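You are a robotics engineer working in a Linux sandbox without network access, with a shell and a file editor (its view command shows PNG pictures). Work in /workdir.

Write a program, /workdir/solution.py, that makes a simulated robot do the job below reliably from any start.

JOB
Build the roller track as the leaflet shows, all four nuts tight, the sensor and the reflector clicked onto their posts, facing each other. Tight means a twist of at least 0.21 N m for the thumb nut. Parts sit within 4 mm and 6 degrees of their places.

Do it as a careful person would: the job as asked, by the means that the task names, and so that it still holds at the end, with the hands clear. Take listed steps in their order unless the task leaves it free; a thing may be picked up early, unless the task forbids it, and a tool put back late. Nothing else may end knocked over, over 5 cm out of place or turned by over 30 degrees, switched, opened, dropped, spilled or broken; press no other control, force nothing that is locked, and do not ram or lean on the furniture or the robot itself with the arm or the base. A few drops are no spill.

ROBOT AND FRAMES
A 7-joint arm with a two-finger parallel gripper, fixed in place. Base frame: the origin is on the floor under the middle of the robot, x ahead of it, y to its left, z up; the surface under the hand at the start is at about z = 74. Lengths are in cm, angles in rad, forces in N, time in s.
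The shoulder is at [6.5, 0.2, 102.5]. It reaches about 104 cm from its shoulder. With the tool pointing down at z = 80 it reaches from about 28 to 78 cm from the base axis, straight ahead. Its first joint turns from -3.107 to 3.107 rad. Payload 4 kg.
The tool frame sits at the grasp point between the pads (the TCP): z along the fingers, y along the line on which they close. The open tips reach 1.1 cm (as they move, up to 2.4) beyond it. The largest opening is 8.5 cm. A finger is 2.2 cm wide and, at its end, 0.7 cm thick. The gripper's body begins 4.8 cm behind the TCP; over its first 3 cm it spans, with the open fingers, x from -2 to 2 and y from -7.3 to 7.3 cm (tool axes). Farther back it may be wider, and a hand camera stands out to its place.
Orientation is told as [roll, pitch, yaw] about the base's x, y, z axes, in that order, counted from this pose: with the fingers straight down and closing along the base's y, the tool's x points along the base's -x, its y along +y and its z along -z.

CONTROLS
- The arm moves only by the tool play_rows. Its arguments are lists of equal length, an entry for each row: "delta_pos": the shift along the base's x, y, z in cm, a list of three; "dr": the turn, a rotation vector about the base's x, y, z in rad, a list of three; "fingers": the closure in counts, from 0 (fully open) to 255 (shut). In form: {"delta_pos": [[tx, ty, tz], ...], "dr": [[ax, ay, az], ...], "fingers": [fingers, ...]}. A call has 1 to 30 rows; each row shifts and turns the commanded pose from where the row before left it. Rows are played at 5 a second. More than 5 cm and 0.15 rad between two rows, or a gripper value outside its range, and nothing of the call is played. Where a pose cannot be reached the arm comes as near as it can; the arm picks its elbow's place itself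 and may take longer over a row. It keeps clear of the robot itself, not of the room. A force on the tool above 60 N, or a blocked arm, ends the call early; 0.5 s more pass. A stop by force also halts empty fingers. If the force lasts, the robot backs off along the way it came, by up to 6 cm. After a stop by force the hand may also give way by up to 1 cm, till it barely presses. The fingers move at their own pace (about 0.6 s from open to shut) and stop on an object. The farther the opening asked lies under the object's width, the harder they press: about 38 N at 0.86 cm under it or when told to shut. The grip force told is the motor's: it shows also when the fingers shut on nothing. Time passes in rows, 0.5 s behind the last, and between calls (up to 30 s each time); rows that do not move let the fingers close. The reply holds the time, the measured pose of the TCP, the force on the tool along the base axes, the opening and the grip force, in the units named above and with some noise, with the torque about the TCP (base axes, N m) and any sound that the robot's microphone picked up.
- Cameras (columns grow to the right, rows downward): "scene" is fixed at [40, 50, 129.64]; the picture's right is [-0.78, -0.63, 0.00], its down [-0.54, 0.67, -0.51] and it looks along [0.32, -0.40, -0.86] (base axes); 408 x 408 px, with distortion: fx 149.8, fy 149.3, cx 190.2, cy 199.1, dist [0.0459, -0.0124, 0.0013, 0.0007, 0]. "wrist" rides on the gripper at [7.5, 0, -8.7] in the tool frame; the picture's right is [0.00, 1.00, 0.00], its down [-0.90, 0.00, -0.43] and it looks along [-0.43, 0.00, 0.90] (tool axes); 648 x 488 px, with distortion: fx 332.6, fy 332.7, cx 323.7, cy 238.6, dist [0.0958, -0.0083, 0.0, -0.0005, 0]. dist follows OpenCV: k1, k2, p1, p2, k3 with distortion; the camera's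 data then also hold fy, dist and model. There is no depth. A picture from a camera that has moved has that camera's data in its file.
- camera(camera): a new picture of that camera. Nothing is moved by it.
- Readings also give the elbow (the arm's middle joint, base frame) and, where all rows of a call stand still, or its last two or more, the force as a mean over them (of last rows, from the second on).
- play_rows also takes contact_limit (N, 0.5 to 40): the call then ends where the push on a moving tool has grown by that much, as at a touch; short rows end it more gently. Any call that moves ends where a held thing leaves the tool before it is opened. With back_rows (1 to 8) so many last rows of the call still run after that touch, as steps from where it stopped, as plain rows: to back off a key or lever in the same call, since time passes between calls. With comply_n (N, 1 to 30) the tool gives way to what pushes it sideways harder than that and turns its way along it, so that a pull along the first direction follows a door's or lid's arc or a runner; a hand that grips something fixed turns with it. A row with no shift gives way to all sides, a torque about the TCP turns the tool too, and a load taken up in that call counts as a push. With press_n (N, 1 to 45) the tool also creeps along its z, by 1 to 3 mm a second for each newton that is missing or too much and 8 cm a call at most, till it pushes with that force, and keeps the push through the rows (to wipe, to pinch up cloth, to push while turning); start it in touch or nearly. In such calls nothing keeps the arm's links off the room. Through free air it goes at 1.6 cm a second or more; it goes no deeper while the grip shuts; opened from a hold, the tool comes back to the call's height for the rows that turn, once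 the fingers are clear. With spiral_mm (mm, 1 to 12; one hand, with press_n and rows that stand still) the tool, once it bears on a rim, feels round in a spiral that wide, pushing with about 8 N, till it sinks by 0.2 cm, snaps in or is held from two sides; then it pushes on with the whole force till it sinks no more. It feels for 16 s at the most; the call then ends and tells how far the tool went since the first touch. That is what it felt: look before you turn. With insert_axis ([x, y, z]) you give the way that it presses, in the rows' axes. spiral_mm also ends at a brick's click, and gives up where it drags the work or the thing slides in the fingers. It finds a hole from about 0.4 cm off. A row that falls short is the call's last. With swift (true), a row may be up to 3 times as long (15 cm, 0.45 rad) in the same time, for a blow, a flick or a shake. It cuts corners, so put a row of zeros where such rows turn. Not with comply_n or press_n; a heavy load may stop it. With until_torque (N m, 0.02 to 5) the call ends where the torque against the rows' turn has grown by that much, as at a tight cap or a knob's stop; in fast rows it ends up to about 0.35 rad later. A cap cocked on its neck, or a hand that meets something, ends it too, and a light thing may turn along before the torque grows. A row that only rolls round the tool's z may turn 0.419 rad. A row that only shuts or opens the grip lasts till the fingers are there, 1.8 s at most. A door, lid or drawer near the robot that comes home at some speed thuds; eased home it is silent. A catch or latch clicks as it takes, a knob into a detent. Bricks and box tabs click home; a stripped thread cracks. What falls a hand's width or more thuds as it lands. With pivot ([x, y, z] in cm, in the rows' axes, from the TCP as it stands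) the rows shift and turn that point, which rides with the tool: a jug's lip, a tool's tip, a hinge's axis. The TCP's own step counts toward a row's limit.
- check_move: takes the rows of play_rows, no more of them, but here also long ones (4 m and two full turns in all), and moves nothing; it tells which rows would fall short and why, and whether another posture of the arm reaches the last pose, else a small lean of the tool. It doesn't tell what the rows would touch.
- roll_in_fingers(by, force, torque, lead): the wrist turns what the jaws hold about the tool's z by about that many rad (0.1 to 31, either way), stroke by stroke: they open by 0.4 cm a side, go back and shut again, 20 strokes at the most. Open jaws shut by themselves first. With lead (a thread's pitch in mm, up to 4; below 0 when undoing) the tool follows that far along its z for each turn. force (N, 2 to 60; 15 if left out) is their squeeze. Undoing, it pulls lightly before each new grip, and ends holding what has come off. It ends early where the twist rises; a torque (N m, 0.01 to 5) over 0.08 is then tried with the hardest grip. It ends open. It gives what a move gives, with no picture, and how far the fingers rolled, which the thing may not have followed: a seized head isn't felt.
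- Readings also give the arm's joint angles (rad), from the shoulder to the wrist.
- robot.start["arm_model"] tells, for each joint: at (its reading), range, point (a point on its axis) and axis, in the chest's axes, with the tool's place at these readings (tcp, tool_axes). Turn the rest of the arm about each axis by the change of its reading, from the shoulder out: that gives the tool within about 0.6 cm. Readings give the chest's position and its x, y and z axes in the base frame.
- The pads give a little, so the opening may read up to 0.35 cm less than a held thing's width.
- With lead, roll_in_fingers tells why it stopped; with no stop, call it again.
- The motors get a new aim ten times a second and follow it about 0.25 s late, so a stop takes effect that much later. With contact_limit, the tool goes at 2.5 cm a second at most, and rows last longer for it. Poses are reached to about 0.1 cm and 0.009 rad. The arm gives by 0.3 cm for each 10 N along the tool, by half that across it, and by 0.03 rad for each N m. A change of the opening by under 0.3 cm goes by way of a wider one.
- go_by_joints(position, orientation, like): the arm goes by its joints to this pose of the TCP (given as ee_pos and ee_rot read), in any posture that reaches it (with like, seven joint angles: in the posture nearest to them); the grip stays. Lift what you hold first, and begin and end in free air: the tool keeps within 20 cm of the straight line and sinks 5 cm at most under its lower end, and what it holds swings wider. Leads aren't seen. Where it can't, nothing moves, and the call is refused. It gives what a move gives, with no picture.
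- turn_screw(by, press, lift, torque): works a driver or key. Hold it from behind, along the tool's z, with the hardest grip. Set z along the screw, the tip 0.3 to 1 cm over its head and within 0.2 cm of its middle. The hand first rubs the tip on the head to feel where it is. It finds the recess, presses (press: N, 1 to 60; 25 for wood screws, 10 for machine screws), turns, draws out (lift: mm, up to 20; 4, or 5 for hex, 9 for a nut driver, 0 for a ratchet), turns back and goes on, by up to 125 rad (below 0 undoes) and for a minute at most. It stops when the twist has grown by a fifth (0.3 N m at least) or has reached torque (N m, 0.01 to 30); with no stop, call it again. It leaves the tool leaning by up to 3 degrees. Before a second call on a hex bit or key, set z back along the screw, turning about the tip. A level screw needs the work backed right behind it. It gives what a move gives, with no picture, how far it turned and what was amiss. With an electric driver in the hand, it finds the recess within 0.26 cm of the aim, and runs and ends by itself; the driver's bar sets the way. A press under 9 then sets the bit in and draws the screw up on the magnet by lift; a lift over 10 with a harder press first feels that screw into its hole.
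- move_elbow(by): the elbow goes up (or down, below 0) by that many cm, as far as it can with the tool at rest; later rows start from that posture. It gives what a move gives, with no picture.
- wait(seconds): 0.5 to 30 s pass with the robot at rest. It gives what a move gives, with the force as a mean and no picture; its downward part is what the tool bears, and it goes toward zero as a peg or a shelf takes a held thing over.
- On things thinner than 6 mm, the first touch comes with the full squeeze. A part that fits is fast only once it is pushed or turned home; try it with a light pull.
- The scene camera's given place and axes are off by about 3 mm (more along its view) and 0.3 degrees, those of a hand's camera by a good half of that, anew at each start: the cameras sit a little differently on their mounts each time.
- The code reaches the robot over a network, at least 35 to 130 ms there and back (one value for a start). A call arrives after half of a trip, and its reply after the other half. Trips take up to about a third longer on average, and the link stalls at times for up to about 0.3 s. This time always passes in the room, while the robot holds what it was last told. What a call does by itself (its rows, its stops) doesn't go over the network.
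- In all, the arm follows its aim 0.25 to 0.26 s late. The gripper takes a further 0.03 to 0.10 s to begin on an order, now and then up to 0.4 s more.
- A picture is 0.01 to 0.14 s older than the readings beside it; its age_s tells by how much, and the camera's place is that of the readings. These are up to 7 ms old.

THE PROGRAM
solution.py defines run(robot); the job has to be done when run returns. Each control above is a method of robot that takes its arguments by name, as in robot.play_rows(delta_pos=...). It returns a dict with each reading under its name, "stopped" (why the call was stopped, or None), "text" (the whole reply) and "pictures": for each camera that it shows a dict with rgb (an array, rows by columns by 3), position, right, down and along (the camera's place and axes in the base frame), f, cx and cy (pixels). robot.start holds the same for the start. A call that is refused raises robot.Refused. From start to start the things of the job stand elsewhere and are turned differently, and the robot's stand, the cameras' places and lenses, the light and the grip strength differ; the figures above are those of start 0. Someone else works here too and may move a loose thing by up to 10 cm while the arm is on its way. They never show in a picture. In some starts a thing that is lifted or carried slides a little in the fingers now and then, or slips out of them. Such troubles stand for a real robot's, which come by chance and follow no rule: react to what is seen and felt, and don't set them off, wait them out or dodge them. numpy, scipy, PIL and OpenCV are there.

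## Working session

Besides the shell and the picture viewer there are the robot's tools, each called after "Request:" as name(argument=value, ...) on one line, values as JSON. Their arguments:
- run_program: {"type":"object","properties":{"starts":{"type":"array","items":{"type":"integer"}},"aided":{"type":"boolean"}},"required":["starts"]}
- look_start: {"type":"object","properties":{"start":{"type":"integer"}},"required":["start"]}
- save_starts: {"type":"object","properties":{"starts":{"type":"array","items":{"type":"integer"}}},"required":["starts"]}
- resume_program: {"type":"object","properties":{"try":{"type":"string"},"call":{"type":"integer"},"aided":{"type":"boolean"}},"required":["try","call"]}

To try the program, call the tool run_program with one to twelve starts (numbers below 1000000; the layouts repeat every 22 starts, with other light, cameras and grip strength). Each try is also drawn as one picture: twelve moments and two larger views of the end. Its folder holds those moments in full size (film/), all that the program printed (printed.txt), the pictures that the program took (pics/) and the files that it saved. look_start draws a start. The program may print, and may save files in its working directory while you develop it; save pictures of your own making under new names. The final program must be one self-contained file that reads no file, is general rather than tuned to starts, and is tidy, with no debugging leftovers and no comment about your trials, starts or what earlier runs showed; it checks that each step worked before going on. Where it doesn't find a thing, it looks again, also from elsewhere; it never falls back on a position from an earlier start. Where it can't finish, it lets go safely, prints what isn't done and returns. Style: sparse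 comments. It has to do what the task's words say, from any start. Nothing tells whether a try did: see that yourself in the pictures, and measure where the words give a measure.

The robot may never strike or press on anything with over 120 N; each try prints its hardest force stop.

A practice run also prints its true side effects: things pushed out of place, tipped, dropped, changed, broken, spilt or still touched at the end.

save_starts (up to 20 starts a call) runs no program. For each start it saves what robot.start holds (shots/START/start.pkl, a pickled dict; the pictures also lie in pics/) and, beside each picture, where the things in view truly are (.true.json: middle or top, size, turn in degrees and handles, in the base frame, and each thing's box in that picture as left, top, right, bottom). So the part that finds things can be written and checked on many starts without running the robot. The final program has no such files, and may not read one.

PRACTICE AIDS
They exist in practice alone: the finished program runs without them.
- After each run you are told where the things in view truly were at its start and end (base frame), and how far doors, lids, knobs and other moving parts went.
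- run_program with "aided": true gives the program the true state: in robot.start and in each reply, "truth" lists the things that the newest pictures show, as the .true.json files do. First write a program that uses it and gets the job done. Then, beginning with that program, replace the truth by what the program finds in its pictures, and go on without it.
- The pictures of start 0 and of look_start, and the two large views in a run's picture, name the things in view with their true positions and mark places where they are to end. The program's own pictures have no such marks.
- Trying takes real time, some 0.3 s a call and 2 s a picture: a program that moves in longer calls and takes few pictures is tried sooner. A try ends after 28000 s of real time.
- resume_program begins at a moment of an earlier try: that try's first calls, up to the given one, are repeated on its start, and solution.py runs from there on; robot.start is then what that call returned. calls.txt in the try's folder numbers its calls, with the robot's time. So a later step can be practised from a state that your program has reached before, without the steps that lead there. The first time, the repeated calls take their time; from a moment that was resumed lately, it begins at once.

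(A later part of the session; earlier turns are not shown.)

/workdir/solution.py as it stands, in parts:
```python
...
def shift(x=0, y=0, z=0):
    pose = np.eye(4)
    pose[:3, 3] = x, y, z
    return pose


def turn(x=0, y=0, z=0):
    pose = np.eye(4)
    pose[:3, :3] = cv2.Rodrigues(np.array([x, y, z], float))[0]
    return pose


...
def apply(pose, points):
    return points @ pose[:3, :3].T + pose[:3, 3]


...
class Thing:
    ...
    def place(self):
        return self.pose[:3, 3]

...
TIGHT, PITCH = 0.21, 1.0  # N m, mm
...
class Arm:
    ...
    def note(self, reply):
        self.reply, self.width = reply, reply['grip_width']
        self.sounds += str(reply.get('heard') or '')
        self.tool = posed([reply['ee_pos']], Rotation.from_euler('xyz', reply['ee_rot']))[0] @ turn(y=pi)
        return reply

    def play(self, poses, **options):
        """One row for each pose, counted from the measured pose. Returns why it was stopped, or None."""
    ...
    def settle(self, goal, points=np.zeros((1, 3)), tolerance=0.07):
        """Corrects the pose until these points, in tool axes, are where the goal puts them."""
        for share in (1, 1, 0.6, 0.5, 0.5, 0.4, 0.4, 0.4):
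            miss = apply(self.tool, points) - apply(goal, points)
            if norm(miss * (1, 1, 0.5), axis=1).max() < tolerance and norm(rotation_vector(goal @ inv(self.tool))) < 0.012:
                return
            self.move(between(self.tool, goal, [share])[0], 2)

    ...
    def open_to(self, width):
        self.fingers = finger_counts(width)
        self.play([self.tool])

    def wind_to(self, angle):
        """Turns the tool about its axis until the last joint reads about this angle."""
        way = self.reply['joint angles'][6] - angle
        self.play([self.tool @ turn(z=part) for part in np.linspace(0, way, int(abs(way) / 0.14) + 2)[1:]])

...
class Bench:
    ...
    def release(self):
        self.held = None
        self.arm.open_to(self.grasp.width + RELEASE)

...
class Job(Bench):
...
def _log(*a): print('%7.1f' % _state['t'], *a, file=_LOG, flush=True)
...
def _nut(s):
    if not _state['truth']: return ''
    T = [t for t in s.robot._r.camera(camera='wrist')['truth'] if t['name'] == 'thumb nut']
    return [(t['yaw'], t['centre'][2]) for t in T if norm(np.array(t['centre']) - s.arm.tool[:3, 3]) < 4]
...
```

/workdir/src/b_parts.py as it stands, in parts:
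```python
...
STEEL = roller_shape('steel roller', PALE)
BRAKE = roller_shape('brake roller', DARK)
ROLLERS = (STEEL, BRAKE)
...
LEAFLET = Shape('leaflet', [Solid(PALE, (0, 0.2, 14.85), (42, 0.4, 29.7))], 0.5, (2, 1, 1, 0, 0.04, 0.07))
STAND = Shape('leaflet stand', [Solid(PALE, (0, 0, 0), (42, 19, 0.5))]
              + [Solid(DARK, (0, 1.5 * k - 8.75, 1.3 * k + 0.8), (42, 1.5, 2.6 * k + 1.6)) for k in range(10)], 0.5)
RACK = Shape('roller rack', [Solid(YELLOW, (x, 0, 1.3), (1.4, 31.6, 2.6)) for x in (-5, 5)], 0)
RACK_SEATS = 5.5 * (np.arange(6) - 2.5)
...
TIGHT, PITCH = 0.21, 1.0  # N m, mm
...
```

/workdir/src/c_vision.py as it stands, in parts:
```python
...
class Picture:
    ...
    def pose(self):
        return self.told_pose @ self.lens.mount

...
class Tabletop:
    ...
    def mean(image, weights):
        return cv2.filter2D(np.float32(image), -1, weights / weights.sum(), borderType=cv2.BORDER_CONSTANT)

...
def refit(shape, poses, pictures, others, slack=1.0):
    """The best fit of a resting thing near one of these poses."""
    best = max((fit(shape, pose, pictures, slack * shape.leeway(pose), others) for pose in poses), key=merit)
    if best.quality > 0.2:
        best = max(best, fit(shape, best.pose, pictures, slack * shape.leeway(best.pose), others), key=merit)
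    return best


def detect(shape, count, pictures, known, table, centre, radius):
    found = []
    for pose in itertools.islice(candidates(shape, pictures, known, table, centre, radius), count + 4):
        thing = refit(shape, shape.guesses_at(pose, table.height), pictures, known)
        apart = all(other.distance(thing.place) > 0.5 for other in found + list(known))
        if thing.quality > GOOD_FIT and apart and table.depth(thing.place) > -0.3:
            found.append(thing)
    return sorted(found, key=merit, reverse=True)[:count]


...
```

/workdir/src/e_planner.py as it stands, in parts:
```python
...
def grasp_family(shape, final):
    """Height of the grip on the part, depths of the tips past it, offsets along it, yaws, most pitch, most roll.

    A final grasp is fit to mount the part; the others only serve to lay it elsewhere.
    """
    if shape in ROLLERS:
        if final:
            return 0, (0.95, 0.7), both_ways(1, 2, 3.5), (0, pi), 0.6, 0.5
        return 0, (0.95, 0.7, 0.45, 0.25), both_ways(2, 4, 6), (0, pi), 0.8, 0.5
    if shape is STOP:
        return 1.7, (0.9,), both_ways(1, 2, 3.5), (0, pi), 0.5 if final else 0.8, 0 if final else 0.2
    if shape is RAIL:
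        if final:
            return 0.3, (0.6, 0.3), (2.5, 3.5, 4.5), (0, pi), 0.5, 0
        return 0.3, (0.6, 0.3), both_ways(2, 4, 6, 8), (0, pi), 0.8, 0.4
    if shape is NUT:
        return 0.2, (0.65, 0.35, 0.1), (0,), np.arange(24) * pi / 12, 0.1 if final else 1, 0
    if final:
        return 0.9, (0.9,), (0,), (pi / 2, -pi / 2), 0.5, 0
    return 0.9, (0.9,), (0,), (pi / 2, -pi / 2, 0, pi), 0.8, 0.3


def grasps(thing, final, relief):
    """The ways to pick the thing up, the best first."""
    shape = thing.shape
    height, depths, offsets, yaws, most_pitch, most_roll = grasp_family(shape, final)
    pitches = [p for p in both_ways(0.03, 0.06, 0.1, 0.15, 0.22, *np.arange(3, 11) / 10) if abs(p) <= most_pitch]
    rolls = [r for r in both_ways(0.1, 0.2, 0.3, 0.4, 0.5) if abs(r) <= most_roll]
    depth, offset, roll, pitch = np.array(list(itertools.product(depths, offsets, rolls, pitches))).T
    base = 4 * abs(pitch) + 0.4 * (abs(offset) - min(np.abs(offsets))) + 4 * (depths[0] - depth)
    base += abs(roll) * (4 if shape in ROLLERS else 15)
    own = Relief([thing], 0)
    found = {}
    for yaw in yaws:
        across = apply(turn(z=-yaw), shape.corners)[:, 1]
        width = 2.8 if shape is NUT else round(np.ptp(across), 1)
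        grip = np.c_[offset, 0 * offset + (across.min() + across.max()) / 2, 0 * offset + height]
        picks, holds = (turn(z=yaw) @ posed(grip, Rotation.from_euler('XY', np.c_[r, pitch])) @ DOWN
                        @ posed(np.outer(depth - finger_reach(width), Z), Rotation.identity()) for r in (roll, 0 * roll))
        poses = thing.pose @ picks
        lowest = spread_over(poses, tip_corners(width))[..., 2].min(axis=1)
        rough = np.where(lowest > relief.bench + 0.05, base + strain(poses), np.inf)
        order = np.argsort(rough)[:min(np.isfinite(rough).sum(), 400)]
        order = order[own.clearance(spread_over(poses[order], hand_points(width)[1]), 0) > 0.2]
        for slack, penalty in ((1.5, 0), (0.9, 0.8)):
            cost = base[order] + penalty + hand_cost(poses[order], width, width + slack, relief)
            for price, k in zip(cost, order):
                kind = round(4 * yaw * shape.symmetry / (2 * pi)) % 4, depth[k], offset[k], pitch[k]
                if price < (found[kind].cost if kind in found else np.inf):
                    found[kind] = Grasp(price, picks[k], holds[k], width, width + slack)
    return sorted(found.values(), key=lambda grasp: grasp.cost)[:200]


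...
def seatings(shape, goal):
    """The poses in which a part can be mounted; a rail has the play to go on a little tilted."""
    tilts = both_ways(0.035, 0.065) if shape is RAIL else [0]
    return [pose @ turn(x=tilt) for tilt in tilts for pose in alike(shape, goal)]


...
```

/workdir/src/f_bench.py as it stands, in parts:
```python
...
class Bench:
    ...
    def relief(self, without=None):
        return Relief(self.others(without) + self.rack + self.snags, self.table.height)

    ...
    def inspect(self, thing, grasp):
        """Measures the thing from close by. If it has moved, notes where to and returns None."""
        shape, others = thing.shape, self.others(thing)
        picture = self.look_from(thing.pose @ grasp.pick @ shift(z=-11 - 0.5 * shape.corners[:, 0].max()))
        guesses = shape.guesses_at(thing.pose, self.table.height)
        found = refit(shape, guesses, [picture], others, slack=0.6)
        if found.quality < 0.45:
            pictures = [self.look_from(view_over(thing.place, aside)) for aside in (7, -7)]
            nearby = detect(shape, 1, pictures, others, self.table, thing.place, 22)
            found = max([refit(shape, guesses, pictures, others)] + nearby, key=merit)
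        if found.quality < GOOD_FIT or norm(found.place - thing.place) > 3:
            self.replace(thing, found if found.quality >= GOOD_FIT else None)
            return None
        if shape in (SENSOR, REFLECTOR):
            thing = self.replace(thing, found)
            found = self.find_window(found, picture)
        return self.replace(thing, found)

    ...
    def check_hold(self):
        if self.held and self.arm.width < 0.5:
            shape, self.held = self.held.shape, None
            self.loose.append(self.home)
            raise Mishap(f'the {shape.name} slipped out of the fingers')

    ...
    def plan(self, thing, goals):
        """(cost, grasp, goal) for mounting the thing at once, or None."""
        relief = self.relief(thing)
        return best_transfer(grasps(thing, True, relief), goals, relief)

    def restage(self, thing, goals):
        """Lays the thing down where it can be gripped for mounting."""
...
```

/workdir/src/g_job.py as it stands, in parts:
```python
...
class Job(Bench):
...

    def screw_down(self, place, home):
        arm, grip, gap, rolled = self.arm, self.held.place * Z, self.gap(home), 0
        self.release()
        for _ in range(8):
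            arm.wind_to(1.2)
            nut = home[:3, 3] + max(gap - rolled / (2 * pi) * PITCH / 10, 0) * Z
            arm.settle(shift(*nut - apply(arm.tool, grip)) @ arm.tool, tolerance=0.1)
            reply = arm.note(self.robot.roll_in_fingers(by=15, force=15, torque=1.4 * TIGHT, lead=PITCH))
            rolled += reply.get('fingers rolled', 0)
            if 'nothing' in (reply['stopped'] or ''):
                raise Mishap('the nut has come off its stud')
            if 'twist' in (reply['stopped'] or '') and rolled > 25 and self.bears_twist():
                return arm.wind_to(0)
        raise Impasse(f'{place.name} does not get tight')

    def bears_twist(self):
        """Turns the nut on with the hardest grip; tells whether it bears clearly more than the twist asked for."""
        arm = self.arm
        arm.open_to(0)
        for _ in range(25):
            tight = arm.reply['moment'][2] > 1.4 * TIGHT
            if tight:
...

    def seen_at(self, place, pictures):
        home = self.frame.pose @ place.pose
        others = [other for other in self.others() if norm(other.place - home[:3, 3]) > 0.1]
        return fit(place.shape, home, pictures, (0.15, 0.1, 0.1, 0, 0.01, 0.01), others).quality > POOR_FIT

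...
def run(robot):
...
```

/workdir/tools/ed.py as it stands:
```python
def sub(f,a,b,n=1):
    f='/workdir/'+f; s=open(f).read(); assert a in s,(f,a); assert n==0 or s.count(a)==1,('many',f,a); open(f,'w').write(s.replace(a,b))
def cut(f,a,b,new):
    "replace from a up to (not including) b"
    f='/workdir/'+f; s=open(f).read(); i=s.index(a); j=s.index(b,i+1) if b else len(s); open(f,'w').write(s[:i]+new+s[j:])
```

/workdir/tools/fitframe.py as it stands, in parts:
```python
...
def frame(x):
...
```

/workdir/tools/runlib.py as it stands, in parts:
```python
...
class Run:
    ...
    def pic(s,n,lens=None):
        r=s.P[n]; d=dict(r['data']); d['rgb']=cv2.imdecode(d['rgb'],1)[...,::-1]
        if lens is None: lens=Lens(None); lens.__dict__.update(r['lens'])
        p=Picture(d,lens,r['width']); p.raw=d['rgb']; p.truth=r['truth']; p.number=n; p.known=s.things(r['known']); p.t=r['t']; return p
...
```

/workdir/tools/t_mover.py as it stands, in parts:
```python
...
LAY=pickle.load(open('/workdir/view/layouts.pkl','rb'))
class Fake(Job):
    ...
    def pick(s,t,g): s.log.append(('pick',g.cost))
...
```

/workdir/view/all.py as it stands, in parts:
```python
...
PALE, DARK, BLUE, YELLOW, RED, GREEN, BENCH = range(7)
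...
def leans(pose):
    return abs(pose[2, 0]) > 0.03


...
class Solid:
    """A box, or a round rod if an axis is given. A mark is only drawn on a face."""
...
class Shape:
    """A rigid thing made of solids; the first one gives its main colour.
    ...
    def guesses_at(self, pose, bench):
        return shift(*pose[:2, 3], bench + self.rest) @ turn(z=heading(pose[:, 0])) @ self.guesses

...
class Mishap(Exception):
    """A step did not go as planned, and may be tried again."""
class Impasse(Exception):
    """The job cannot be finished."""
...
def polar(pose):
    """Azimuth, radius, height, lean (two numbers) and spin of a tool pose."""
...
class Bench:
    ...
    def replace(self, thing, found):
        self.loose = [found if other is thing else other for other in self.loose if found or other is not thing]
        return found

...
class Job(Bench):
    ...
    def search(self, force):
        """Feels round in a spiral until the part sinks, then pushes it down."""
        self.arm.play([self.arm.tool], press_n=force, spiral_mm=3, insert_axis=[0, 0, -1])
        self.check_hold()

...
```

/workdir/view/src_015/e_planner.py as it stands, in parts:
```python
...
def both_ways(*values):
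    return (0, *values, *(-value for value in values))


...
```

```bash
cd /workdir; python - <<'E'
import re,glob
for f in sorted(glob.glob('runs/017_start*/log.txt'))[:7]:
    L=open(f).read().splitlines(); cur=None
    for l in L:
        if 'roll_in_f' in l:
            cur=[]; r=re.search(r"rolled': ([-\d.]+)",l)[1]; txt=l[l.find('j3/7')+18:][:150]
        elif '> bears_twist' in l:
            print(f[14:16],'R',r,' '.join(cur),l.split('bears_twist')[1].replace(', 82.5','')); cur=None
        elif cur is not None and 'play_rows' in l: cur.append(re.search(r'Mz (\S+)',l)[1].replace('0.','.'))
print(txt)
E
grep -h "roll_in_f" runs/017_start0/log.txt | cut -c1-420 | tail -7
```

```text
0/ R 7.732 -.08 .04 .03 .17 .23 .15 .25 .3 -.02  True [(107.0)] [(107.0)]
0/ R 7.732 -.02 .04 .19 .11 .16 .18 .25 .13 .29 .11 .28 .22 .2 .17 .16 .19 .2 .08 .16 .06 .17 .28 .21 .2 .23 .19 .01  False [(-126.0)] [(-130.0)]
0/ R 0.017 -.04 .14 .07 .26 .12 .36 -.01  True [(-141.0)] [(-141.0)]
0/ R 7.173 -.1 .2 .02 .17 .19 .27 .09 .15 .22 .17 .18 .16 .28 .13 .31 -.03  True [(-150.0)] [(-153.0)]
0/ R 7.191 -.09 .09 .02 .09 .0 .2 .24 .16 .05 .04 -.02 .3 -.02  True [(-12.0)] [(-14.0)]
10 R 8.011 .03 .09 .21 .12 .24 .24 .36 .01  True [(-59.0)] [(-60.0)]
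10 R 8.081 .12 -.07 .08 .25 .2 .23 .27 .2 .22 .34 -.02  True [(-54.0)] [(-55.0)]
10 R 7.732 .01 .25 .06 .25 .16 .18 .17 .21 .15 .14 .24 .1 .12 .15 .29 .15 .1 .26 .24 .25 .17 .17 .23 .19 .09 .12 -.01  False [(61.0)] [(58.0)]
10 R 0.017 -.13 .15 .26 .18 .32 .0  True [(56.0)] [(56.0)]
10 R 7.994 .03 -.07 .25 .25 .05 -.03 -.07 .07 .21 .1 .02 .15 .07 .04 .1 .09 .21 .11 .13 .02 .05 .2 .07 -.03 .1 -.03 -.01  False [(-99.0)] [(-102.0)]
10 R 0.017 .02 .07 .15 -.12 .1 -.06 .07 .16 .16 .03 .2 .02 .07 .24 -.04 .29 -.01 .17 .18 .0 .12 .31 .01  True [(-100.0)] [(-103.0)]
12 R 7.906 .06 .07 .15 .21 .14 .2 .14 .21 .2 .31 .02  True [(-10.0)] [(-11.0)]
12 R 8.081 .1 .22 .22 .26 .13 .1 .23 .25 .38 .03  True [(-76.0)] [(-78.0)]
12 R 8.011 .12 .23 .09 .24 .23 .11 .19 .27 .12 .34 .01  True [(-21.0)] [(-22.0)]
12 R 7.732 .05 .05 .19 .05 .41 -.01  True [(-136.0)] [(-136.0)]
14 R 7.557 .02 .2 .06 .16 .13 .22 .21 .22 .25 .14 .09 .17 .32 .03  True [(-93.0)] [(-95.0)]
14 R 7.994 -.16 -.13 .17 .23 .23 .08 .11 .22 .24 .06 .29 .05 .2 .31 -.02  True [(-93.0)] [(-95.0)]
14 R 7.889 .02 -.09 .21 .08 .18 .42 -.03  True [(141.0)] [(140.0)]
14 R 8.535 -.03 -.15 .19 .18 .16 .25 .1 .32 .0  True [(14.0)] [(13.0)]
15 R 8.186 -.06 .21 .04 .07 .21 .09 .02 .12 .05 .23 .23 .11 .15 .23 .17 .19 .27 .11 .13 .18 .24 .3 .02  True [(73.0)] [(69.0)]
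15 R 8.168 -.06 -.06 .4 .0  True [(83.0)] [(83.0)]
15 R 8.063 -.07 .12 .07 .19 .17 .21 .19 .21 .11 .27 .12 .34 -.01  True [(78.0)] [(77.0)]
15 R 8.116 -.01 -.11 .13 .25 .2 .18 .21 .21 .27 .21 .23 .22 .24 .09 .22 .29 .33 -.01  True [(126.0)] [(124.0)]
the twist at the wrist rose to the torque asked for {'fingers rolled': 8.116, 'strokes': 6}
  959.3    .335 roll_in_f  {'by': 15, 'force': 15, 'torque': 0.294, 'lead': 1.0} [60.62, -1.88, 84.23] F [-0.9, 0.2, 0.0] Mz 0.0 w 4.1 j3/7 -0.248 0.801 the twist at the wrist rose to the torque asked for {'fingers rolled': 0.017, 'strokes': 2}
 1073.8    .365 roll_in_f  {'by': 15, 'force': 15, 'torque': 0.294, 'lead': 1.0} [41.24, 16.99, 85.08] F [-0.1, 0.1, -0.4] Mz -0.01 w 4.18 j3/7 0.288 -0.873  {'fingers rolled': 14.992, 'strokes': 6}
 1142.0    .368 roll_in_f  {'by': 15, 'force': 15, 'torque': 0.294, 'lead': 1.0} [41.21, 17.11, 84.95] F [-0.3, 0.5, 0.2] Mz -0.01 w 4.17 j3/7 0.389 -1.126  {'fingers rolled': 14.992, 'strokes': 6}
 1181.4    .371 roll_in_f  {'by': 15, 'force': 15, 'torque': 0.294, 'lead': 1.0} [41.12, 16.96, 84.62] F [0.6, 1.1, 0.0] Mz -0.02 w 4.22 j3/7 0.817 -2.087 the twist at the wrist rose to the torque asked for {'fingers rolled': 7.173, 'strokes': 4}
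 1301.3    .414 roll_in_f  {'by': 15, 'force': 15, 'torque': 0.294, 'lead': 1.0} [42.23, -2.73, 85.23] F [-0.1, 0.4, 0.0] Mz 0.0 w 4.16 j3/7 0.651 -0.949  {'fingers rolled': 14.992, 'strokes': 6}
 1370.7    .417 roll_in_f  {'by': 15, 'force': 15, 'torque': 0.294, 'lead': 1.0} [42.33, -2.77, 84.83] F [0.0, 0.2, -0.7] Mz -0.02 w 4.14 j3/7 0.723 -1.162  {'fingers rolled': 14.992, 'strokes': 6}
 1409.7    .420 roll_in_f  {'by': 15, 'force': 15, 'torque': 0.294, 'lead': 1.0} [42.29, -2.74, 84.61] F [0.4, 0.4, 0.1] Mz 0.02 w 4.26 j3/7 1.045 -2.255 the twist at the wrist rose to the torque asked for {'fingers rolled': 7.191, 'strokes': 4}
```

```bash
cd /workdir; cat tools/mk.py
python tools/mk.py; cat >> solution.py <<'E'

PLACES = [PLACES[k] for k in (7, 9, 10)]
def _experiment(self, place, home):
    arm, grip, gap, rolled = self.arm, self.held.place * Z, self.gap(home), 0
    self.release()
    def centre():
        arm.wind_to(1.2)
        nut = home[:3, 3] + max(gap - rolled / (2 * pi) * PITCH / 10, 0) * Z
        arm.settle(shift(*nut - apply(arm.tool, grip)) @ arm.tool, tolerance=0.1)
    for _ in range(6):
        centre()
        reply = arm.note(self.robot.roll_in_fingers(by=15, force=15, torque=0.06, lead=PITCH))
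        rolled += reply.get('fingers rolled', 0)
        _log('EXP roll', rolled, reply['stopped'], _nut(self))
        if 'twist' in (reply['stopped'] or '') and rolled > 25: break
    centre()
    mode = (round(self.frame.place[0] * 10) + len(self.built)) % 2 if len(self.built) == 1 else 2
    def spin(angle, n, **o):
        arm.play([arm.tool @ turn(z=angle * k / n) for k in range(1, n + 1)], **o)
    if len(self.built) == 1:
        for t in (.1, .15, .2, .25, .3, .3, .3, .35, .4, .45, .5, .6, .7, .8, 1., 1.2):
            r = arm.note(self.robot.roll_in_fingers(by=2, force=15, torque=t, lead=PITCH))
            _log('EXP A', t, r.get('fingers rolled'), r['stopped'], r.get('heard'), _nut(self))
            if abs(r['joint angles'][6]) > 2: centre()
    elif round(self.frame.place[0]) % 2:
        arm.open_to(0)
        for k in range(24):
            spin(.06, 4); m = [arm.reply['moment'][2]]; j = arm.reply['joint angles'][6]
            for _ in range(2): m.append(self.robot.wait(seconds=.5)['moment'][2])
            _log('EXP B', k, j, m, arm.reply['stopped'], arm.reply.get('heard'), _nut(self))
        self.release()
    else:
        for t in (.1, .15, .2, .25, .3, .3, .3, .35, .4, .45, .5, .6, .7, .8):
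            arm.open_to(0); j = arm.reply['joint angles'][6]
            spin(.6, 30, until_torque=t); r = arm.reply
            _log('EXP C', t, round(j - r['joint angles'][6], 3), r['moment'][2], r['stopped'], r.get('heard'), _nut(self))
            self.release()
            if abs(r['joint angles'][6]) > 1.5: centre()
    arm.wind_to(0)
Job.screw_down = _experiment
E
```

```text
import sys,glob
s=''.join(open(f).read() for f in sorted(glob.glob('/workdir/src/*.py')))
if 'clean' not in sys.argv: s+=open('/workdir/tools/tail.py').read()
for a in sys.argv[1:]:
    if a.endswith('.py'): s+=open(a).read()
compile(s,'solution.py','exec'); open('/workdir/solution.py','w').write(s); print(len(s.splitlines()),'lines')
1440 lines
```

Request:
run_program(starts=[18,20,11,12], aided=true)

```text
start 18: the program ran to its end; ended at 979 s after 287 calls; force stops 0; side effects: none; picture: runs/018_start18/film.png
truly, at the start (base frame, cm): track frame middle [54.6, 5.0, 78.4], turned -90.0 degrees; steel roller middle [39.9, -34.2, 76.4], turned -78.0 degrees; steel roller middle [45.3, -33.1, 76.4], turned -78.0 degrees; steel roller middle [56.0, -30.8, 76.4], turned -78.0 degrees; steel roller middle [61.4, -29.7, 76.4], turned -78.0 degrees; brake roller middle [50.6, -31.9, 76.4], turned -78.0 degrees; steel roller middle [74.5, -23.8, 75.2], turned -170.0 degrees; guide rail middle [47.2, 27.1, 75.1], turned 1.0 degrees; guide rail middle [47.8, 34.4, 75.1], turned -1.0 degrees; end stop middle [34.4, -0.2, 76.7], turned 180.0 degrees; thumb nut middle [38.2, 42.9, 74.9], turned -36.0 degrees; thumb nut middle [52.9, 39.3, 74.9], turned -116.0 degrees; thumb nut middle [68.9, 42.8, 74.9], turned 11.0 degrees; thumb nut middle [75.3, 35.7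, 74.9], turned 88.0 degrees; light sensor middle [33.7, 51.2, 76.1], turned 177.0 degrees; reflector middle [69.4, 26.8, 76.1], turned -152.0 degrees
truly, at the end (base frame, cm): track frame middle [54.6, 5.0, 78.4], turned -90.0 degrees; steel roller middle [39.9, -34.2, 76.4], turned -78.0 degrees; steel roller middle [45.3, -33.1, 76.4], turned -78.0 degrees; steel roller middle [56.0, -30.8, 76.4], turned -78.0 degrees; steel roller middle [61.4, -29.7, 76.4], turned -78.0 degrees; brake roller middle [50.6, -31.9, 76.4], turned -78.0 degrees; steel roller middle [74.5, -23.8, 75.2], turned -170.0 degrees; guide rail middle [47.2, 27.1, 75.1], turned 1.0 degrees; guide rail middle [63.7, 6.5, 80.5], turned 91.0 degrees; end stop middle [34.4, -0.2, 76.7], turned 180.0 degrees; thumb nut middle [63.7, 16.4, 82.5], turned 175.0 degrees; thumb nut middle [63.8, -3.6, 82.5], turned 23.0 degrees; light sensor middle [33.7, 51.2, 76.1], turned 177.0 degrees; reflector middle [69.4, 26.8, 76.1], turned -152.0 degrees; roller track leaflet middle [86.8, 3.2, 87.3], turned -98.0 degrees
The roller track is built.

start 20: the program ran to its end; ended at 1009 s after 248 calls; force stops 0; side effects: none; picture: runs/018_start20/film.png
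truly, at the start (base frame, cm): track frame middle [53.5, 10.0, 78.4], turned -90.0 degrees; steel roller middle [34.4, -4.8, 75.2], turned 73.0 degrees; steel roller middle [45.8, -27.7, 76.4], turned -83.0 degrees; steel roller middle [56.7, -26.3, 76.4], turned -83.0 degrees; steel roller middle [62.2, -25.6, 76.4], turned -83.0 degrees; brake roller middle [51.3, -27.0, 76.4], turned -83.0 degrees; steel roller middle [72.9, -25.2, 75.2], turned 81.0 degrees; guide rail middle [52.2, 30.8, 75.1], turned 179.0 degrees; guide rail middle [52.7, 43.0, 75.1], turned 0.0 degrees; end stop middle [32.7, 35.2, 76.7], turned -10.0 degrees; thumb nut middle [36.4, 7.8, 74.9], turned 114.0 degrees; thumb nut middle [53.7, 51.1, 74.9], turned 160.0 degrees; thumb nut middle [72.4, 51.8, 74.9], turned 71.0 degrees; thumb nut middle [37.8, 61.2, 74.9], turned -61.0 degrees; light sensor middle [41.4, 53.4, 76.1], turned -53.0 degrees; reflector middle [47.7, 51.6, 76.1], turned 149.0 degrees
truly, at the end (base frame, cm): track frame middle [53.5, 10.0, 78.4], turned -90.0 degrees; steel roller middle [34.4, -4.8, 75.2], turned 73.0 degrees; steel roller middle [45.8, -27.7, 76.4], turned -83.0 degrees; steel roller middle [56.7, -26.3, 76.4], turned -83.0 degrees; steel roller middle [62.2, -25.6, 76.4], turned -83.0 degrees; brake roller middle [51.3, -27.0, 76.4], turned -83.0 degrees; steel roller middle [72.9, -25.2, 75.2], turned 81.0 degrees; guide rail middle [62.6, 11.4, 80.5], turned -90.0 degrees; guide rail middle [52.7, 43.0, 75.1], turned 0.0 degrees; end stop middle [32.7, 35.2, 76.7], turned -10.0 degrees; thumb nut middle [36.4, 7.8, 74.9], turned 114.0 degrees; thumb nut middle [53.7, 51.1, 74.9], turned 160.0 degrees; thumb nut middle [62.6, 1.4, 82.5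], turned -57.0 degrees; thumb nut middle [62.6, 21.4, 82.5], turned -146.0 degrees; light sensor middle [41.4, 53.4, 76.1], turned -53.0 degrees; reflector middle [47.7, 51.6, 76.1], turned 149.0 degrees
The roller track is built.

start 11: the program ran to its end; ended at 985 s after 282 calls; force stops 0; side effects: none; picture: runs/018_start11/film.png
truly, at the start (base frame, cm): track frame middle [61.3, 1.4, 78.4], turned -84.0 degrees; steel roller middle [39.2, -38.3, 76.4], turned -75.0 degrees; steel roller middle [44.5, -36.9, 76.4], turned -75.0 degrees; steel roller middle [55.1, -34.1, 76.4], turned -75.0 degrees; steel roller middle [60.4, -32.7, 76.4], turned -75.0 degrees; brake roller middle [74.3, -30.0, 75.2], turned -90.0 degrees; steel roller middle [65.8, -31.3, 76.4], turned -75.0 degrees; guide rail middle [57.2, 21.8, 75.1], turned 0.0 degrees; guide rail middle [54.5, 28.8, 75.1], turned -1.0 degrees; end stop middle [39.3, -3.7, 76.7], turned 3.0 degrees; thumb nut middle [54.9, 35.6, 74.9], turned 153.0 degrees; thumb nut middle [39.7, 10.6, 74.9], turned -104.0 degrees; thumb nut middle [56.8, 47.2, 74.9], turned 17.0 degrees; thumb nut middle [46.3, 34.3, 74.9], turned 169.0 degrees; light sensor middle [39.2, 47.7, 76.1], turned -79.0 degrees; reflector middle [62.1, 40.4, 76.1], turned -157.0 degrees
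truly, at the end (base frame, cm): track frame middle [61.3, 1.4, 78.4], turned -84.0 degrees; steel roller middle [39.2, -38.3, 76.4], turned -75.0 degrees; steel roller middle [44.5, -36.9, 76.4], turned -75.0 degrees; steel roller middle [55.1, -34.1, 76.4], turned -75.0 degrees; steel roller middle [60.4, -32.7, 76.4], turned -75.0 degrees; brake roller middle [74.3, -30.0, 75.2], turned -90.0 degrees; steel roller middle [65.8, -31.3, 76.4], turned -75.0 degrees; guide rail middle [57.2, 21.8, 75.1], turned 0.0 degrees; guide rail middle [70.3, 3.5, 80.5], turned 96.0 degrees; end stop middle [39.3, -3.7, 76.7], turned 3.0 degrees; thumb nut middle [69.3, 13.6, 82.5], turned 82.0 degrees; thumb nut middle [39.7, 10.6, 74.9], turned -104.0 degrees; thumb nut middle [56.8, 47.2, 74.9], turned 17.0 degrees; thumb nut middle [71.2, -6.3, 82.5], turned 73.0 degrees; light sensor middle [39.2, 47.7, 76.1], turned -79.0 degrees; reflector middle [62.1, 40.4, 76.1], turned -157.0 degrees
The roller track is built.

start 12: the program ran to its end; ended at 977 s after 271 calls; force stops 0; side effects: none; picture: runs/018_start12/film.png
truly, at the start (base frame, cm): track frame middle [52.7, -1.5, 78.4], turned 99.0 degrees; steel roller middle [35.7, -34.0, 76.4], turned -98.0 degrees; steel roller middle [41.2, -34.8, 76.4], turned -98.0 degrees; steel roller middle [73.0, -33.2, 75.2], turned -80.0 degrees; steel roller middle [57.5, -37.2, 76.4], turned -98.0 degrees; brake roller middle [46.6, -35.6, 76.4], turned -98.0 degrees; steel roller middle [63.0, -38.0, 76.4], turned -98.0 degrees; guide rail middle [40.5, 37.2, 75.1], turned -82.0 degrees; guide rail middle [65.6, 30.3, 75.1], turned 8.0 degrees; end stop middle [32.4, 8.3, 76.7], turned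 -1.0 degrees; thumb nut middle [63.9, 20.3, 74.9], turned 53.0 degrees; thumb nut middle [32.3, 21.2, 74.9], turned -15.0 degrees; thumb nut middle [58.5, 48.0, 74.9], turned -74.0 degrees; thumb nut middle [49.9, 45.6, 74.9], turned 80.0 degrees; light sensor middle [49.1, 37.3, 76.1], turned -84.0 degrees; reflector middle [61.8, 37.0, 76.1], turned -16.0 degrees
truly, at the end (base frame, cm): track frame middle [52.6, -1.5, 78.4], turned 99.0 degrees; steel roller middle [35.7, -34.0, 76.4], turned -98.0 degrees; steel roller middle [41.2, -34.8, 76.4], turned -98.0 degrees; steel roller middle [73.0, -33.2, 75.2], turned -80.0 degrees; steel roller middle [57.5, -37.2, 76.4], turned -98.0 degrees; brake roller middle [46.6, -35.6, 76.4], turned -98.0 degrees; steel roller middle [63.0, -38.0, 76.4], turned -98.0 degrees; guide rail middle [40.5, 37.2, 75.1], turned -82.0 degrees; guide rail middle [44.0, -4.3, 80.5], turned -81.0 degrees; end stop middle [32.4, 8.3, 76.7], turned -1.0 degrees; thumb nut middle [45.4, -14.1, 82.5], turned -51.0 degrees; thumb nut middle [32.3, 21.2, 74.9], turned -15.0 degrees; thumb nut middle [42.4, 5.6, 82.5], turned -144.0 degrees; thumb nut middle [49.9, 45.6, 74.9], turned 80.0 degrees; light sensor middle [49.1, 37.3, 76.1], turned -84.0 degrees; reflector middle [61.8, 37.0, 76.1], turned -16.0 degrees
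The roller track is built.
```

```bash
cd /workdir; for s in 11 12 18 20; do echo "== $s"; grep EXP runs/018_start$s/log.txt | sed -E 's/the twist at the wrist rose to the torque asked for/TW/; s/^ *[0-9.]+ EXP //; s/, 82.5//; s/None/-/g' | cut -c1-110 | tr '\n' '|'; echo; done
```

```text
== 11
roll 14.992 - [(-14.0, 82.8)]|roll 29.984 - [(-153.0, 82.6)]|roll 37.175000000000004 TW [(137.0)]|A 0.1 0.192 TW - [(121.0)]|A 0.15 0.035 TW - [(119.0)]|A 0.2 0.017 TW - [(110.0)]|A 0.25 0.017 TW - [(106.0)]|A 0.3 0.017 TW - [(101.0)]|A 0.3 0.017 TW - [(99.0)]|A 0.3 0.017 TW - [(98.0)]|A 0.35 0.017 TW - [(97.0)]|A 0.4 0.017 TW - [(95.0)]|A 0.45 0.017 TW - [(90.0)]|A 0.5 2.007 - - [(88.0)]|A 0.6 2.007 - - [(87.0)]|A 0.7 2.007 - - [(85.0)]|A 0.8 2.007 - - [(84.0)]|A 1.0 2.007 - - [(83.0)]|A 1.2 2.007 - - [(82.0)]|roll 14.992 - [(-23.0, 82.8)]|roll 29.984 - [(-160.0, 82.6)]|roll 37.524 TW [(112.0)]|B 0 1.018 [0.05, 0.02, 0.02] - - [(108.0)]|B 1 0.963 [0.11, 0.06, 0.05] - - [(105.0)]|B 2 0.913 [0.14, 0.08, 0.07] - - [(102.0)]|B 3 0.857 [0.17, 0.06, 0.07] - - [(98.0)]|B 4 0.805 [0.19, 0.15, 0.0] - - [(95.0)]|B 5 0.75 [0.25, 0.26, 0.15] - - [(91.0)]|B 6 0.698 [0.25, 0.07, 0.32] - - [(88.0)]|B 7 0.641 [0.28, 0.1, 0.03] - - [(85.0)]|B 8 0.588 [0.36, 0.24, 0.19] - - [(83.0)]|B 9 0.531 [0.45, 0.27, 0.25] - - [(82.0)]|B 10 0.478 [0.42, 0.12, 0.07] - - [(81.0)]|B 11 0.417 [0.25, 0.12, 0.14] - - [(81.0)]|B 12 0.363 [0.29, 0.01, 0.04] - - [(80.0)]|B 13 0.309 [0.17, 0.06, 0.06] - - [(80.0)]|B 14 0.251 [0.1, -0.07, -0.18] - - [(80.0)]|B 15 0.197 [0.27, 0.12, 0.16] - - [(80.0)]|B 16 0.15 [0.26, 0.09, -0.08] - - [(79.0)]|B 17 0.096 [0.42, 0.11, 0.04] - - [(77.0)]|B 18 0.038 [0.51, 0.21, 0.38] - - [(75.0)]|B 19 -0.016 [0.42, 0.21, 0.24] - - [(74.0)]|B 20 -0.073 [0.35, 0.2, 0.25] - - [(74.0)]|B 21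 -0.129 [0.38, 0.26, 0.27] - - [(73.0)]|B 22 -0.185 [0.32, -0.02, -0.07] - - [(73.0)]|B 23 -0.241 [0.31, -0.03, -0.05] - - [(73.0)]|
== 12
roll 12.828 TW [(-26.0, 82.9)]|roll 27.82 - [(-169.0, 82.6)]|roll 37.123000000000005 TW [(-4.0)]|A 0.1 0.035 TW - [(-20.0)]|A 0.15 0.017 TW - [(-32.0)]|A 0.2 0.0 TW - [(-36.0)]|A 0.25 2.007 - - [(-41.0)]|A 0.3 0.035 TW - [(-44.0)]|A 0.3 0.017 TW - [(-44.0)]|A 0.3 0.017 TW - [(-45.0)]|A 0.35 0.017 TW - [(-46.0)]|A 0.4 2.007 - - [(-47.0)]|A 0.45 2.007 - - [(-48.0)]|A 0.5 2.007 - - [(-49.0)]|A 0.6 2.007 - - [(-49.0)]|A 0.7 2.007 - - [(-50.0)]|A 0.8 2.007 - - [(-50.0)]|A 1.0 2.007 - - [(-51.0)]|A 1.2 2.007 - - [(-51.0)]|roll 14.486 - [(131.0, 82.8)]|roll 14.8 TW [(113.0, 82.8)]|roll 29.286 - [(10.0, 82.6)]|roll 37.611000000000004 TW [(-115.0)]|B 0 1.121 [0.08, 0.05, 0.07] - - [(-118.0)]|B 1 1.07 [0.08, 0.03, 0.03] - - [(-120.0)]|B 2 1.021 [0.05, 0.01, -0.05] - - [(-120.0)]|B 3 0.983 [0.11, 0.08, 0.05] - - [(-121.0)]|B 4 0.932 [0.16, 0.05, 0.04] - - [(-124.0)]|B 5 0.895 [0.2, 0.14, 0.06] - - [(-126.0)]|B 6 0.843 [0.12, 0.12, 0.19] - - [(-129.0)]|B 7 0.798 [0.24, 0.11, -0.02] - - [(-132.0)]|B 8 0.749 [0.34, 0.17, 0.08] - - [(-135.0)]|B 9 0.703 [0.35, 0.27, 0.09] - - [(-137.0)]|B 10 0.661 [0.38, 0.18, -0.01] - - [(-140.0)]|B 11 0.611 [0.32, 0.2, 0.05] - - [(-141.0)]|B 12 0.559 [0.18, 0.05, 0.11] - - [(-141.0)]|B 13 0.506 [0.16, 0.04, 0.2] - - [(-141.0)]|B 14 0.464 [0.24, 0.24, 0.17] - - [(-142.0)]|B 15 0.415 [0.12, -0.05, -0.03] - - [(-142.0)]|B 16 0.363 [0.13, 0.16, -0.1] - - [(-142.0)]|B 17 0.319 [0.08, 0.07, -0.02] - - [(-142.0)]|B 18 0.269 [0.23, -0.05, 0.1] - - [(-142.0)]|B 19 0.23 [0.29, 0.11, 0.0] - - [(-143.0)]|B 20 0.176 [0.24, -0.01, 0.02] - - [(-143.0)]|B 21 0.127 [0.26, 0.12, 0.04] - - [(-144.0)]|B 22 0.075 [0.19, 0.18, -0.07] -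 - [(-144.0)]|B 23 0.024 [0.2, 0.06, 0.23] - - [(-144.0)]|
== 18
roll 14.992 - [(78.0, 82.8)]|roll 29.984 - [(-61.0, 82.6)]|roll 37.541000000000004 TW [(-139.0)]|A 0.1 0.035 TW - [(-147.0)]|A 0.15 0.192 TW - [(-161.0)]|A 0.2 0.017 TW - [(-166.0)]|A 0.25 0.017 TW - [(-169.0)]|A 0.3 0.017 TW - [(-175.0)]|A 0.3 0.017 TW - [(-176.0)]|A 0.3 0.017 TW - [(-178.0)]|A 0.35 2.007 - - [(-179.0)]|A 0.4 2.007 - - [(180.0)]|A 0.45 2.007 - - [(179.0)]|A 0.5 2.007 - - [(178.0)]|A 0.6 2.007 - - [(177.0)]|A 0.7 2.007 - - [(176.0)]|A 0.8 2.007 - - [(176.0)]|A 1.0 2.007 - - [(175.0)]|A 1.2 2.007 - - [(174.0)]|roll 13.963 - [(-25.0, 82.8)]|roll 28.955 - [(-166.0, 82.6)]|roll 37.455 TW [(56.0)]|B 0 0.927 [0.1, -0.01, 0.06] - - [(52.0)]|B 1 0.878 [0.09, 0.07, 0.04] - - [(49.0)]|B 2 0.827 [0.15, 0.08, 0.0] - - [(45.0)]|B 3 0.777 [0.17, 0.08, 0.02] - - [(42.0)]|B 4 0.726 [0.24, 0.1, 0.03] - - [(39.0)]|B 5 0.679 [0.19, 0.13, 0.11] - - [(36.0)]|B 6 0.628 [0.21, 0.14, 0.1] - - [(35.0)]|B 7 0.571 [0.17, 0.05, -0.1] - - [(35.0)]|B 8 0.527 [0.24, 0.13, 0.07] - - [(35.0)]|B 9 0.475 [0.08, 0.0, 0.05] - - [(34.0)]|B 10 0.417 [0.17, 0.03, -0.03] - - [(34.0)]|B 11 0.372 [0.16, 0.11, -0.02] - - [(34.0)]|B 12 0.325 [0.24, 0.2, 0.06] - - [(33.0)]|B 13 0.271 [0.34, 0.22, 0.14] - - [(31.0)]|B 14 0.223 [0.3, 0.32, -0.01] - - [(28.0)]|B 15 0.175 [0.34, 0.27, 0.27] - - [(26.0)]|B 16 0.124 [0.26, 0.25, 0.1] - - [(24.0)]|B 17 0.068 [0.27, 0.02, 0.26] - - [(24.0)]|B 18 0.017 [0.29, -0.03, 0.05] - - [(23.0)]|B 19 -0.037 [0.17, -0.04, 0.14] - - [(23.0)]|B 20 -0.086 [0.21, 0.1, -0.04] - - [(23.0)]|B 21 -0.136 [0.14, 0.06, 0.02] - - [(23.0)]|B 22 -0.188 [0.09, 0.02, -0.15] - - [(23.0)]|B 23 -0.237 [0.21, 0.1, -0.05] - - [(23.0)]|
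== 20
roll 5.568 TW [(-60.0, 83.0)]|roll 20.560000000000002 - [(153.0, 82.7)]|roll 32.83 - [(175.0)]|roll 37.42 TW [(-98.0)]|A 0.1 0.035 TW - [(-110.0)]|A 0.15 0.035 TW - [(-122.0)]|A 0.2 0.035 TW - [(-126.0)]|A 0.25 0.017 TW - [(-133.0)]|A 0.3 0.017 TW - [(-137.0)]|A 0.3 0.017 TW - [(-138.0)]|A 0.3 1.134 TW - [(-139.0)]|A 0.35 2.007 - - [(-140.0)]|A 0.4 2.007 - - [(-141.0)]|A 0.45 2.007 - - [(-142.0)]|A 0.5 2.007 - - [(-143.0)]|A 0.6 2.007 - - [(-143.0)]|A 0.7 2.007 - - [(-144.0)]|A 0.8 2.007 - - [(-145.0)]|A 1.0 2.007 - - [(-145.0)]|A 1.2 2.007 - - [(-146.0)]|roll 14.992 - [(-154.0, 82.8)]|roll 29.984 - [(64.0, 82.6)]|roll 37.716 TW [(-18.0)]|C 0.1 0.105 0.01 stopped in row 7: the torque grew by the amount asked; the commanded pose is now the measured|C 0.15 0.117 -0.07 stopped in row 8: the torque grew by the amount asked; the commanded pose is now the measur|C 0.2 0.082 -0.04 stopped in row 6: the torque grew by the amount asked; the commanded pose is now the measure|C 0.25 0.06 0.02 stopped in row 5: the torque grew by the amount asked; the commanded pose is now the measured|C 0.3 0.067 -0.21 stopped in row 6: the torque grew by the amount asked; the commanded pose is now the measure|C 0.3 0.016 -0.17 stopped in row 3: the torque grew by the amount asked; the commanded pose is now the measure|C 0.3 0.012 -0.19 stopped in row 3: the torque grew by the amount asked; the commanded pose is now the measure|C 0.35 0.042 -0.02 stopped in row 4: the torque grew by the amount asked; the commanded pose is now the measur|C 0.4 0.112 -0.06 stopped in row 9: the torque grew by the amount asked; the commanded pose is now the measure|C 0.45 0.494 0.27 - - [(-52.0)]|C 0.5 0.498 0.37 - - [(-53.0)]|C 0.6 0.497 0.21 - - [(-55.0)]|C 0.7 0.51 0.28 - - [(-56.0)]|C 0.8 0.491 0.23 - - [(-57.0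)]|
```

```bash
cd /workdir
cd tools; python - <<'E'
from ed import *
cut('src/g_job.py',"    def screw_down(","    def seen_at(",'''    def screw_down(self, place, home):
        """Rolls the nut down until, twice more, it stands still under clearly more than the twist asked for."""
        arm, grip, gap = self.arm, self.held.place * Z, self.gap(home)
        rolled = stops = 0
        self.release()
        for _ in range(16):
            arm.wind_to(1.2)
            nut = home[:3, 3] + max(gap - rolled / (2 * pi) * PITCH / 10, 0) * Z
            arm.settle(shift(*nut - apply(arm.tool, grip)) @ arm.tool, tolerance=0.1)
            torque = TIGHT * (1.45 if rolled < 50 else 1.2)
            reply = arm.note(self.robot.roll_in_fingers(by=15 if rolled < 35 else 4, force=15, torque=torque, lead=PITCH))
            stroke, why = reply.get('fingers rolled', 0), reply['stopped'] or ''
            if 'nothing' in why:
                raise Mishap('the nut has come off its stud')
            rolled += stroke
            stops = stops + 1 if 'twist' in why and stroke < 0.5 else 0
            if stops >= 2 and rolled > 25:
                return arm.wind_to(0)
        raise Impasse(f'{place.name} does not get tight')

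''')
sub('src/c_vision.py',"def detect(shape, count,",'''def check_height(thing, pictures, others, bench, slack):
    """A roller on the rack looks much like one on the bench further along the line of sight: tries both."""
    if thing.shape not in ROLLERS:
        return thing
    sight = thing.place - np.mean([picture.pose[:3, 3] for picture in pictures], axis=0)
    guesses = [shift(*sight[:2] * (guess[2, 3] - thing.place[2]) / sight[2]) @ guess
               for guess in thing.shape.guesses_at(thing.pose, bench) if abs(guess[2, 3] - thing.place[2]) > 0.4]
    return max(thing, refit(thing.shape, guesses, pictures, others, slack), key=merit)


def detect(shape, count,''')
sub('src/f_bench.py',"""        found = refit(shape, guesses, [picture], others, slack=0.6)
""","""        found = refit(shape, guesses, [picture], others, slack=0.6)
        found = check_height(found, [picture], others, self.table.height, slack=0.6)
""")
cut('src/b_parts.py',"STAND = Shape(","RACK = Shape(",'''STAND_STEPS = list(itertools.pairwise(np.r_[0, 0.5, 1, np.arange(1.5, 15.1, 1.5)]))
STAND = Shape('leaflet stand', [Solid(PALE, (0, 0, 0), (42, 19, 0.5))]
              + [Solid(DARK, (0, (a + b) / 2 - 9.5, 0.35 * a + 0.52 * b), (42, b - a, 0.7 * a + 1.04 * b))
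                 for a, b in STAND_STEPS], 0.5)
''')
sub('src/e_planner.py',"for slack, penalty in ((1.5, 0), (0.9, 0.8)):","for slack, penalty in ((1.5, 0), (0.9, 0.8)) + (() if final else ((0.45, 4),)):")
sub('src/e_planner.py',"return 0, (0.95, 0.7, 0.45, 0.25), both_ways(2, 4, 6), (0, pi), 0.8, 0.5","return 0, (0.95, 0.7, 0.45, 0.25, 0, -0.3), both_ways(2, 4, 6), (0, pi), 1, 0.5")
sub('src/e_planner.py',"""    base += abs(roll) * (4 if shape in ROLLERS else 15)
""","""    base += abs(roll) * (4 if shape in ROLLERS else 15)
    if shape in ROLLERS:
        base[depth * np.cos(pitch) + 1.1 * abs(np.sin(pitch)) < 0.25 + 0.4 * (depth < 0.2)] = np.inf
""")
sub('src/f_bench.py',"if self.held and self.arm.width < 0.5:","if self.held and self.arm.width < self.grasp.width - 1:")
E
python --version
cat > t_case.py <<'E'
from t_mover import *
def case(run,n,shape,pose=None):
    J=Fake(LAY[int(run.split('start')[1])%22]); R=Run(run); K=R.pic(n).known
    J.frame=K[0]; J.stand=[t for t in K if t.shape is STAND]
    J.built=[p for p in PLACES if any(t.shape is p.shape and norm(t.place-(J.frame.pose@p.pose)[:3,3])<.3 for t in K)]
    J.loose=K[1+len(J.stand)+len(J.built):]
    t=[t for t in J.loose if t.shape is shape][0]; place=[p for p in PLACES if p not in J.built][0]
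    goals=seatings(shape,J.frame.pose@place.pose); print(t.place.round(1),place.name,'direct',(J.plan(t,goals) or [None])[0])
    G=grasps(t,False,J.relief(t)); print(len(G))
    for g in G[:3]: print('  cost %.1f'%g.cost,'opening',g.opening,'pick',g.pick[:3,3].round(2),g.pick[:3,2].round(2),polar(t.pose@g.pick).round(2))
    try: J.restage(t,goals); print(J.log[0],J.log[1][1][:3,3])
    except Mishap as e: print(e)
case('017_start11',41,BRAKE)
case('017_start13',len(Run('017_start13').P)-1,STEEL)
E
OMP_NUM_THREADS=1 python t_case.py; cat t_insp.py; grep -n "pic \[\|inspect" ../runs/017_start13/log.txt | sed -n '/ 3[0-4][0-9]\.[0-9]/p' | cut -c1-200
```

```text
Python 3.13.15
[ 76.9 -22.1  75.2] roller 5 direct None
44
  cost 10.6 opening 3.4 pick [4.   0.57 1.86] [-0.   -0.3  -0.96] [-2.500e-01  7.270e+01  7.711e+01  7.000e-02 -2.900e-01 -1.330e+00]
  cost 10.6 opening 4.0 pick [0.   1.03 1.88] [-0.   -0.48 -0.88] [-0.31 73.3  77.13  0.14 -0.48 -1.28]
  cost 10.6 opening 3.4 pick [4.   0.57 1.86] [ 0.   -0.3  -0.96] [-2.500e-01  7.270e+01  7.711e+01  7.000e-02 -2.900e-01  1.810e+00]
('pick', np.float64(10.588438792291754)) [ 48.         -20.          75.24550261]
[ 88.  -38.6  75.2] roller 6 direct None
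1
  cost 16.7 opening 4.0 pick [8.11 0.33 1.64] [-0.78 -0.12 -0.61] [-0.37 85.83 76.89 -0.7  -0.59 -1.12]
no way was found to grip the steel roller
# re-runs the close-up fit of inspect from a slightly wrong pose
from runlib import *
import re
from multiprocessing import Pool
def one(name):
    R=Run(name); out=[]; n=0
    for l in open(R.dir+'/log.txt'):
        m=re.search(r'  pic (\d+)$',l)
        if m: n=int(m[1])
        m=re.search(r'> inspect (.*?) q[\d.]+ (\[.*?\]) yaw (\S+)',l)
        if not m or m[1].split()[-1][:3] not in sys.argv[2]: continue
        p=R.pic(n); sh=SHN[m[1]]; c=np.array(eval(m[2])); T=[(tthing(t),t['tilt']) for t in p.truth if t['name']==sh.name]
        if not T: continue
        t,tilt=min(T,key=lambda t:norm(t[0].place-c))
        if norm(t.place-c)>2.5: continue
        others=[o for o in p.known if norm(o.place-c)>2.5]
        G=sh.guesses_at(shift(*c)@turn(z=np.radians(float(m[3]))),74); F=[refit(sh,[g],[p],others,.6) for g in G]; f=refit(sh,G,[p],others,.6)
        good=max([merit(x) for x in F if abs(x.place[2]-t.place[2])<.4]+[0]); bad=max([merit(x) for x in F if abs(x.place[2]-t.place[2])>=.4]+[0])
        out.append('%.0f/%.0f%s%s'%(100*good,100*bad,'L'*int(leans(f.pose)),'(%d:%s)'%(n,(f.place-t.place).round(1)) if norm(f.place-t.place)>.3 else ''))
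    return name[4:]+' '+' '.join(out)
if __name__=='__main__':
    names=[os.path.basename(d) for a in sys.argv[1].split(',') for d in sorted(glob.glob('/workdir/runs/'+a))]
    with Pool(2) as p:
        for r in p.imap(one,names): print(r,flush=True)
204:  308.6   fit gauge brake roller pic [33] q 0.72 [69.48, -4.18, 82.26] moved [-0.06, 0.04, -0.01] [0.0, -0.008, -0.001] err [-0.02, 0.02, -0.04] yaw -2.0 tilt 1
205:  308.6   fit align frame pic [33] q 0.39 [69.88, 1.79, 74.0] moved [0.02, 0.2, 0.0] [0.0, 0.0, -0.0] err [0.18, -0.01, 0.0] yaw -92.0 tilt 0
215:  319.7   fit check_frame frame pic [34] q 0.66 [69.67, 1.82, 74.0] moved [-0.01, -0.01, 0.0] [0.0, 0.0, 0.001] err [-0.03, 0.02, 0.0] yaw -92.0 tilt 0
216:  319.7   fit check_frame frame pic [34] q 0.65 [69.67, 1.82, 74.0] moved [-0.01, -0.01, 0.0] [0.0, 0.0, 0.001] err [-0.03, 0.02, 0.0] yaw -92.0 tilt 0
217:  319.7   fit seen_at brake roller pic [34] q 0.56 [69.65, -4.27, 78.72] moved [0.15, 0.02, -0.03] [0.0, -0.001, -0.004] err [-0.05, 0.03, -0.08] yaw -2.0 tilt 0
221:  325.6 > inspect steel roller q0.57 [84.34, -39.65, 76.4] yaw 101 err [-0.36, -0.55, 1.2] yaw 101.0 tilt 0
224:  328.7   fit pick steel roller pic [36] q 0.28 [84.13, -39.72, 76.4] moved [-0.03, 0.23, -0.0] [0.0, 0.0, 0.002] err [-0.57, -0.62, 1.2] yaw 101.0 tilt 0
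```

```bash
cd /workdir/tools; python - <<'E'
from ed import *
cut('tools/t_insp.py',"        G=sh.guesses_at(","    return name[4:]",'''        c=t.place.copy(); dz=1.15 if c[2]<75.8 else -1.15; ray=c-np.array([c[0]*.6,c[1]*.6,108]); c+=ray*dz/ray[2]
        f0=refit(sh,sh.guesses_at(shift(*c)@turn(z=np.radians(float(m[3]))),74),[p],others,.6); f=check_height(f0,[p],others,74,.6)
        out.append('%.0f>%.0f%s%s'%(100*f0.quality,100*f.quality,'L'*int(leans(f.pose)),'(%d:%s)'%(n,(f.place-t.place).round(1)) if norm(f.place-t.place)>.3 else ''))
''')
E
OMP_NUM_THREADS=1 python t_insp.py "017*,015_start3,015_start19" rol
```

```text
start0 80>80 80>80 82>82 85>85 72>72(29:[-0.   0.6  0.1]) 87>87 72>72
start10 72>72 71>71 76>76 77>77 84>84 57>57
start11 75>75 77>77 70>70 62>67 76>76 69>69 63>63 63>63 64>64 67>67 66>66 64>64
start12 83>83 69>69 76>76 81>81 84>84 70>70
start13 79>79 67>67 81>81 70>70 87>87 56>56 44>66 43>65 44>66 47>66 54>60(52:[ 0.1 -0.9 -0.1]) 48>67 45>68
start14 81>81 81>81 83>83 81>81 80>80 78>78
start15 73>73 77>77 83>83 83>83 88>88 91>91
start16 82>82 86>86 81>81 89>89 87>87 83>83
start17 79>79 73>73 61>61 63>63 86>86 79>79
start2 70>70 85>85 74>74 81>81 87>87 63>63
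start4 70>70 72>72 69>69 63>63 82>82 48>48(37:[0.3 0.1 1.2]) 51>51 49>49
start7 62>62 80>80 63>63 66>66L 84>84 50>50
start3 84>84 75>75 82>82 80>80 86>86 71>71 61>61
start19 67>67 62>67 62>66 49>56 54>54 80>80 56>56 60>60 58>58 52>52
```

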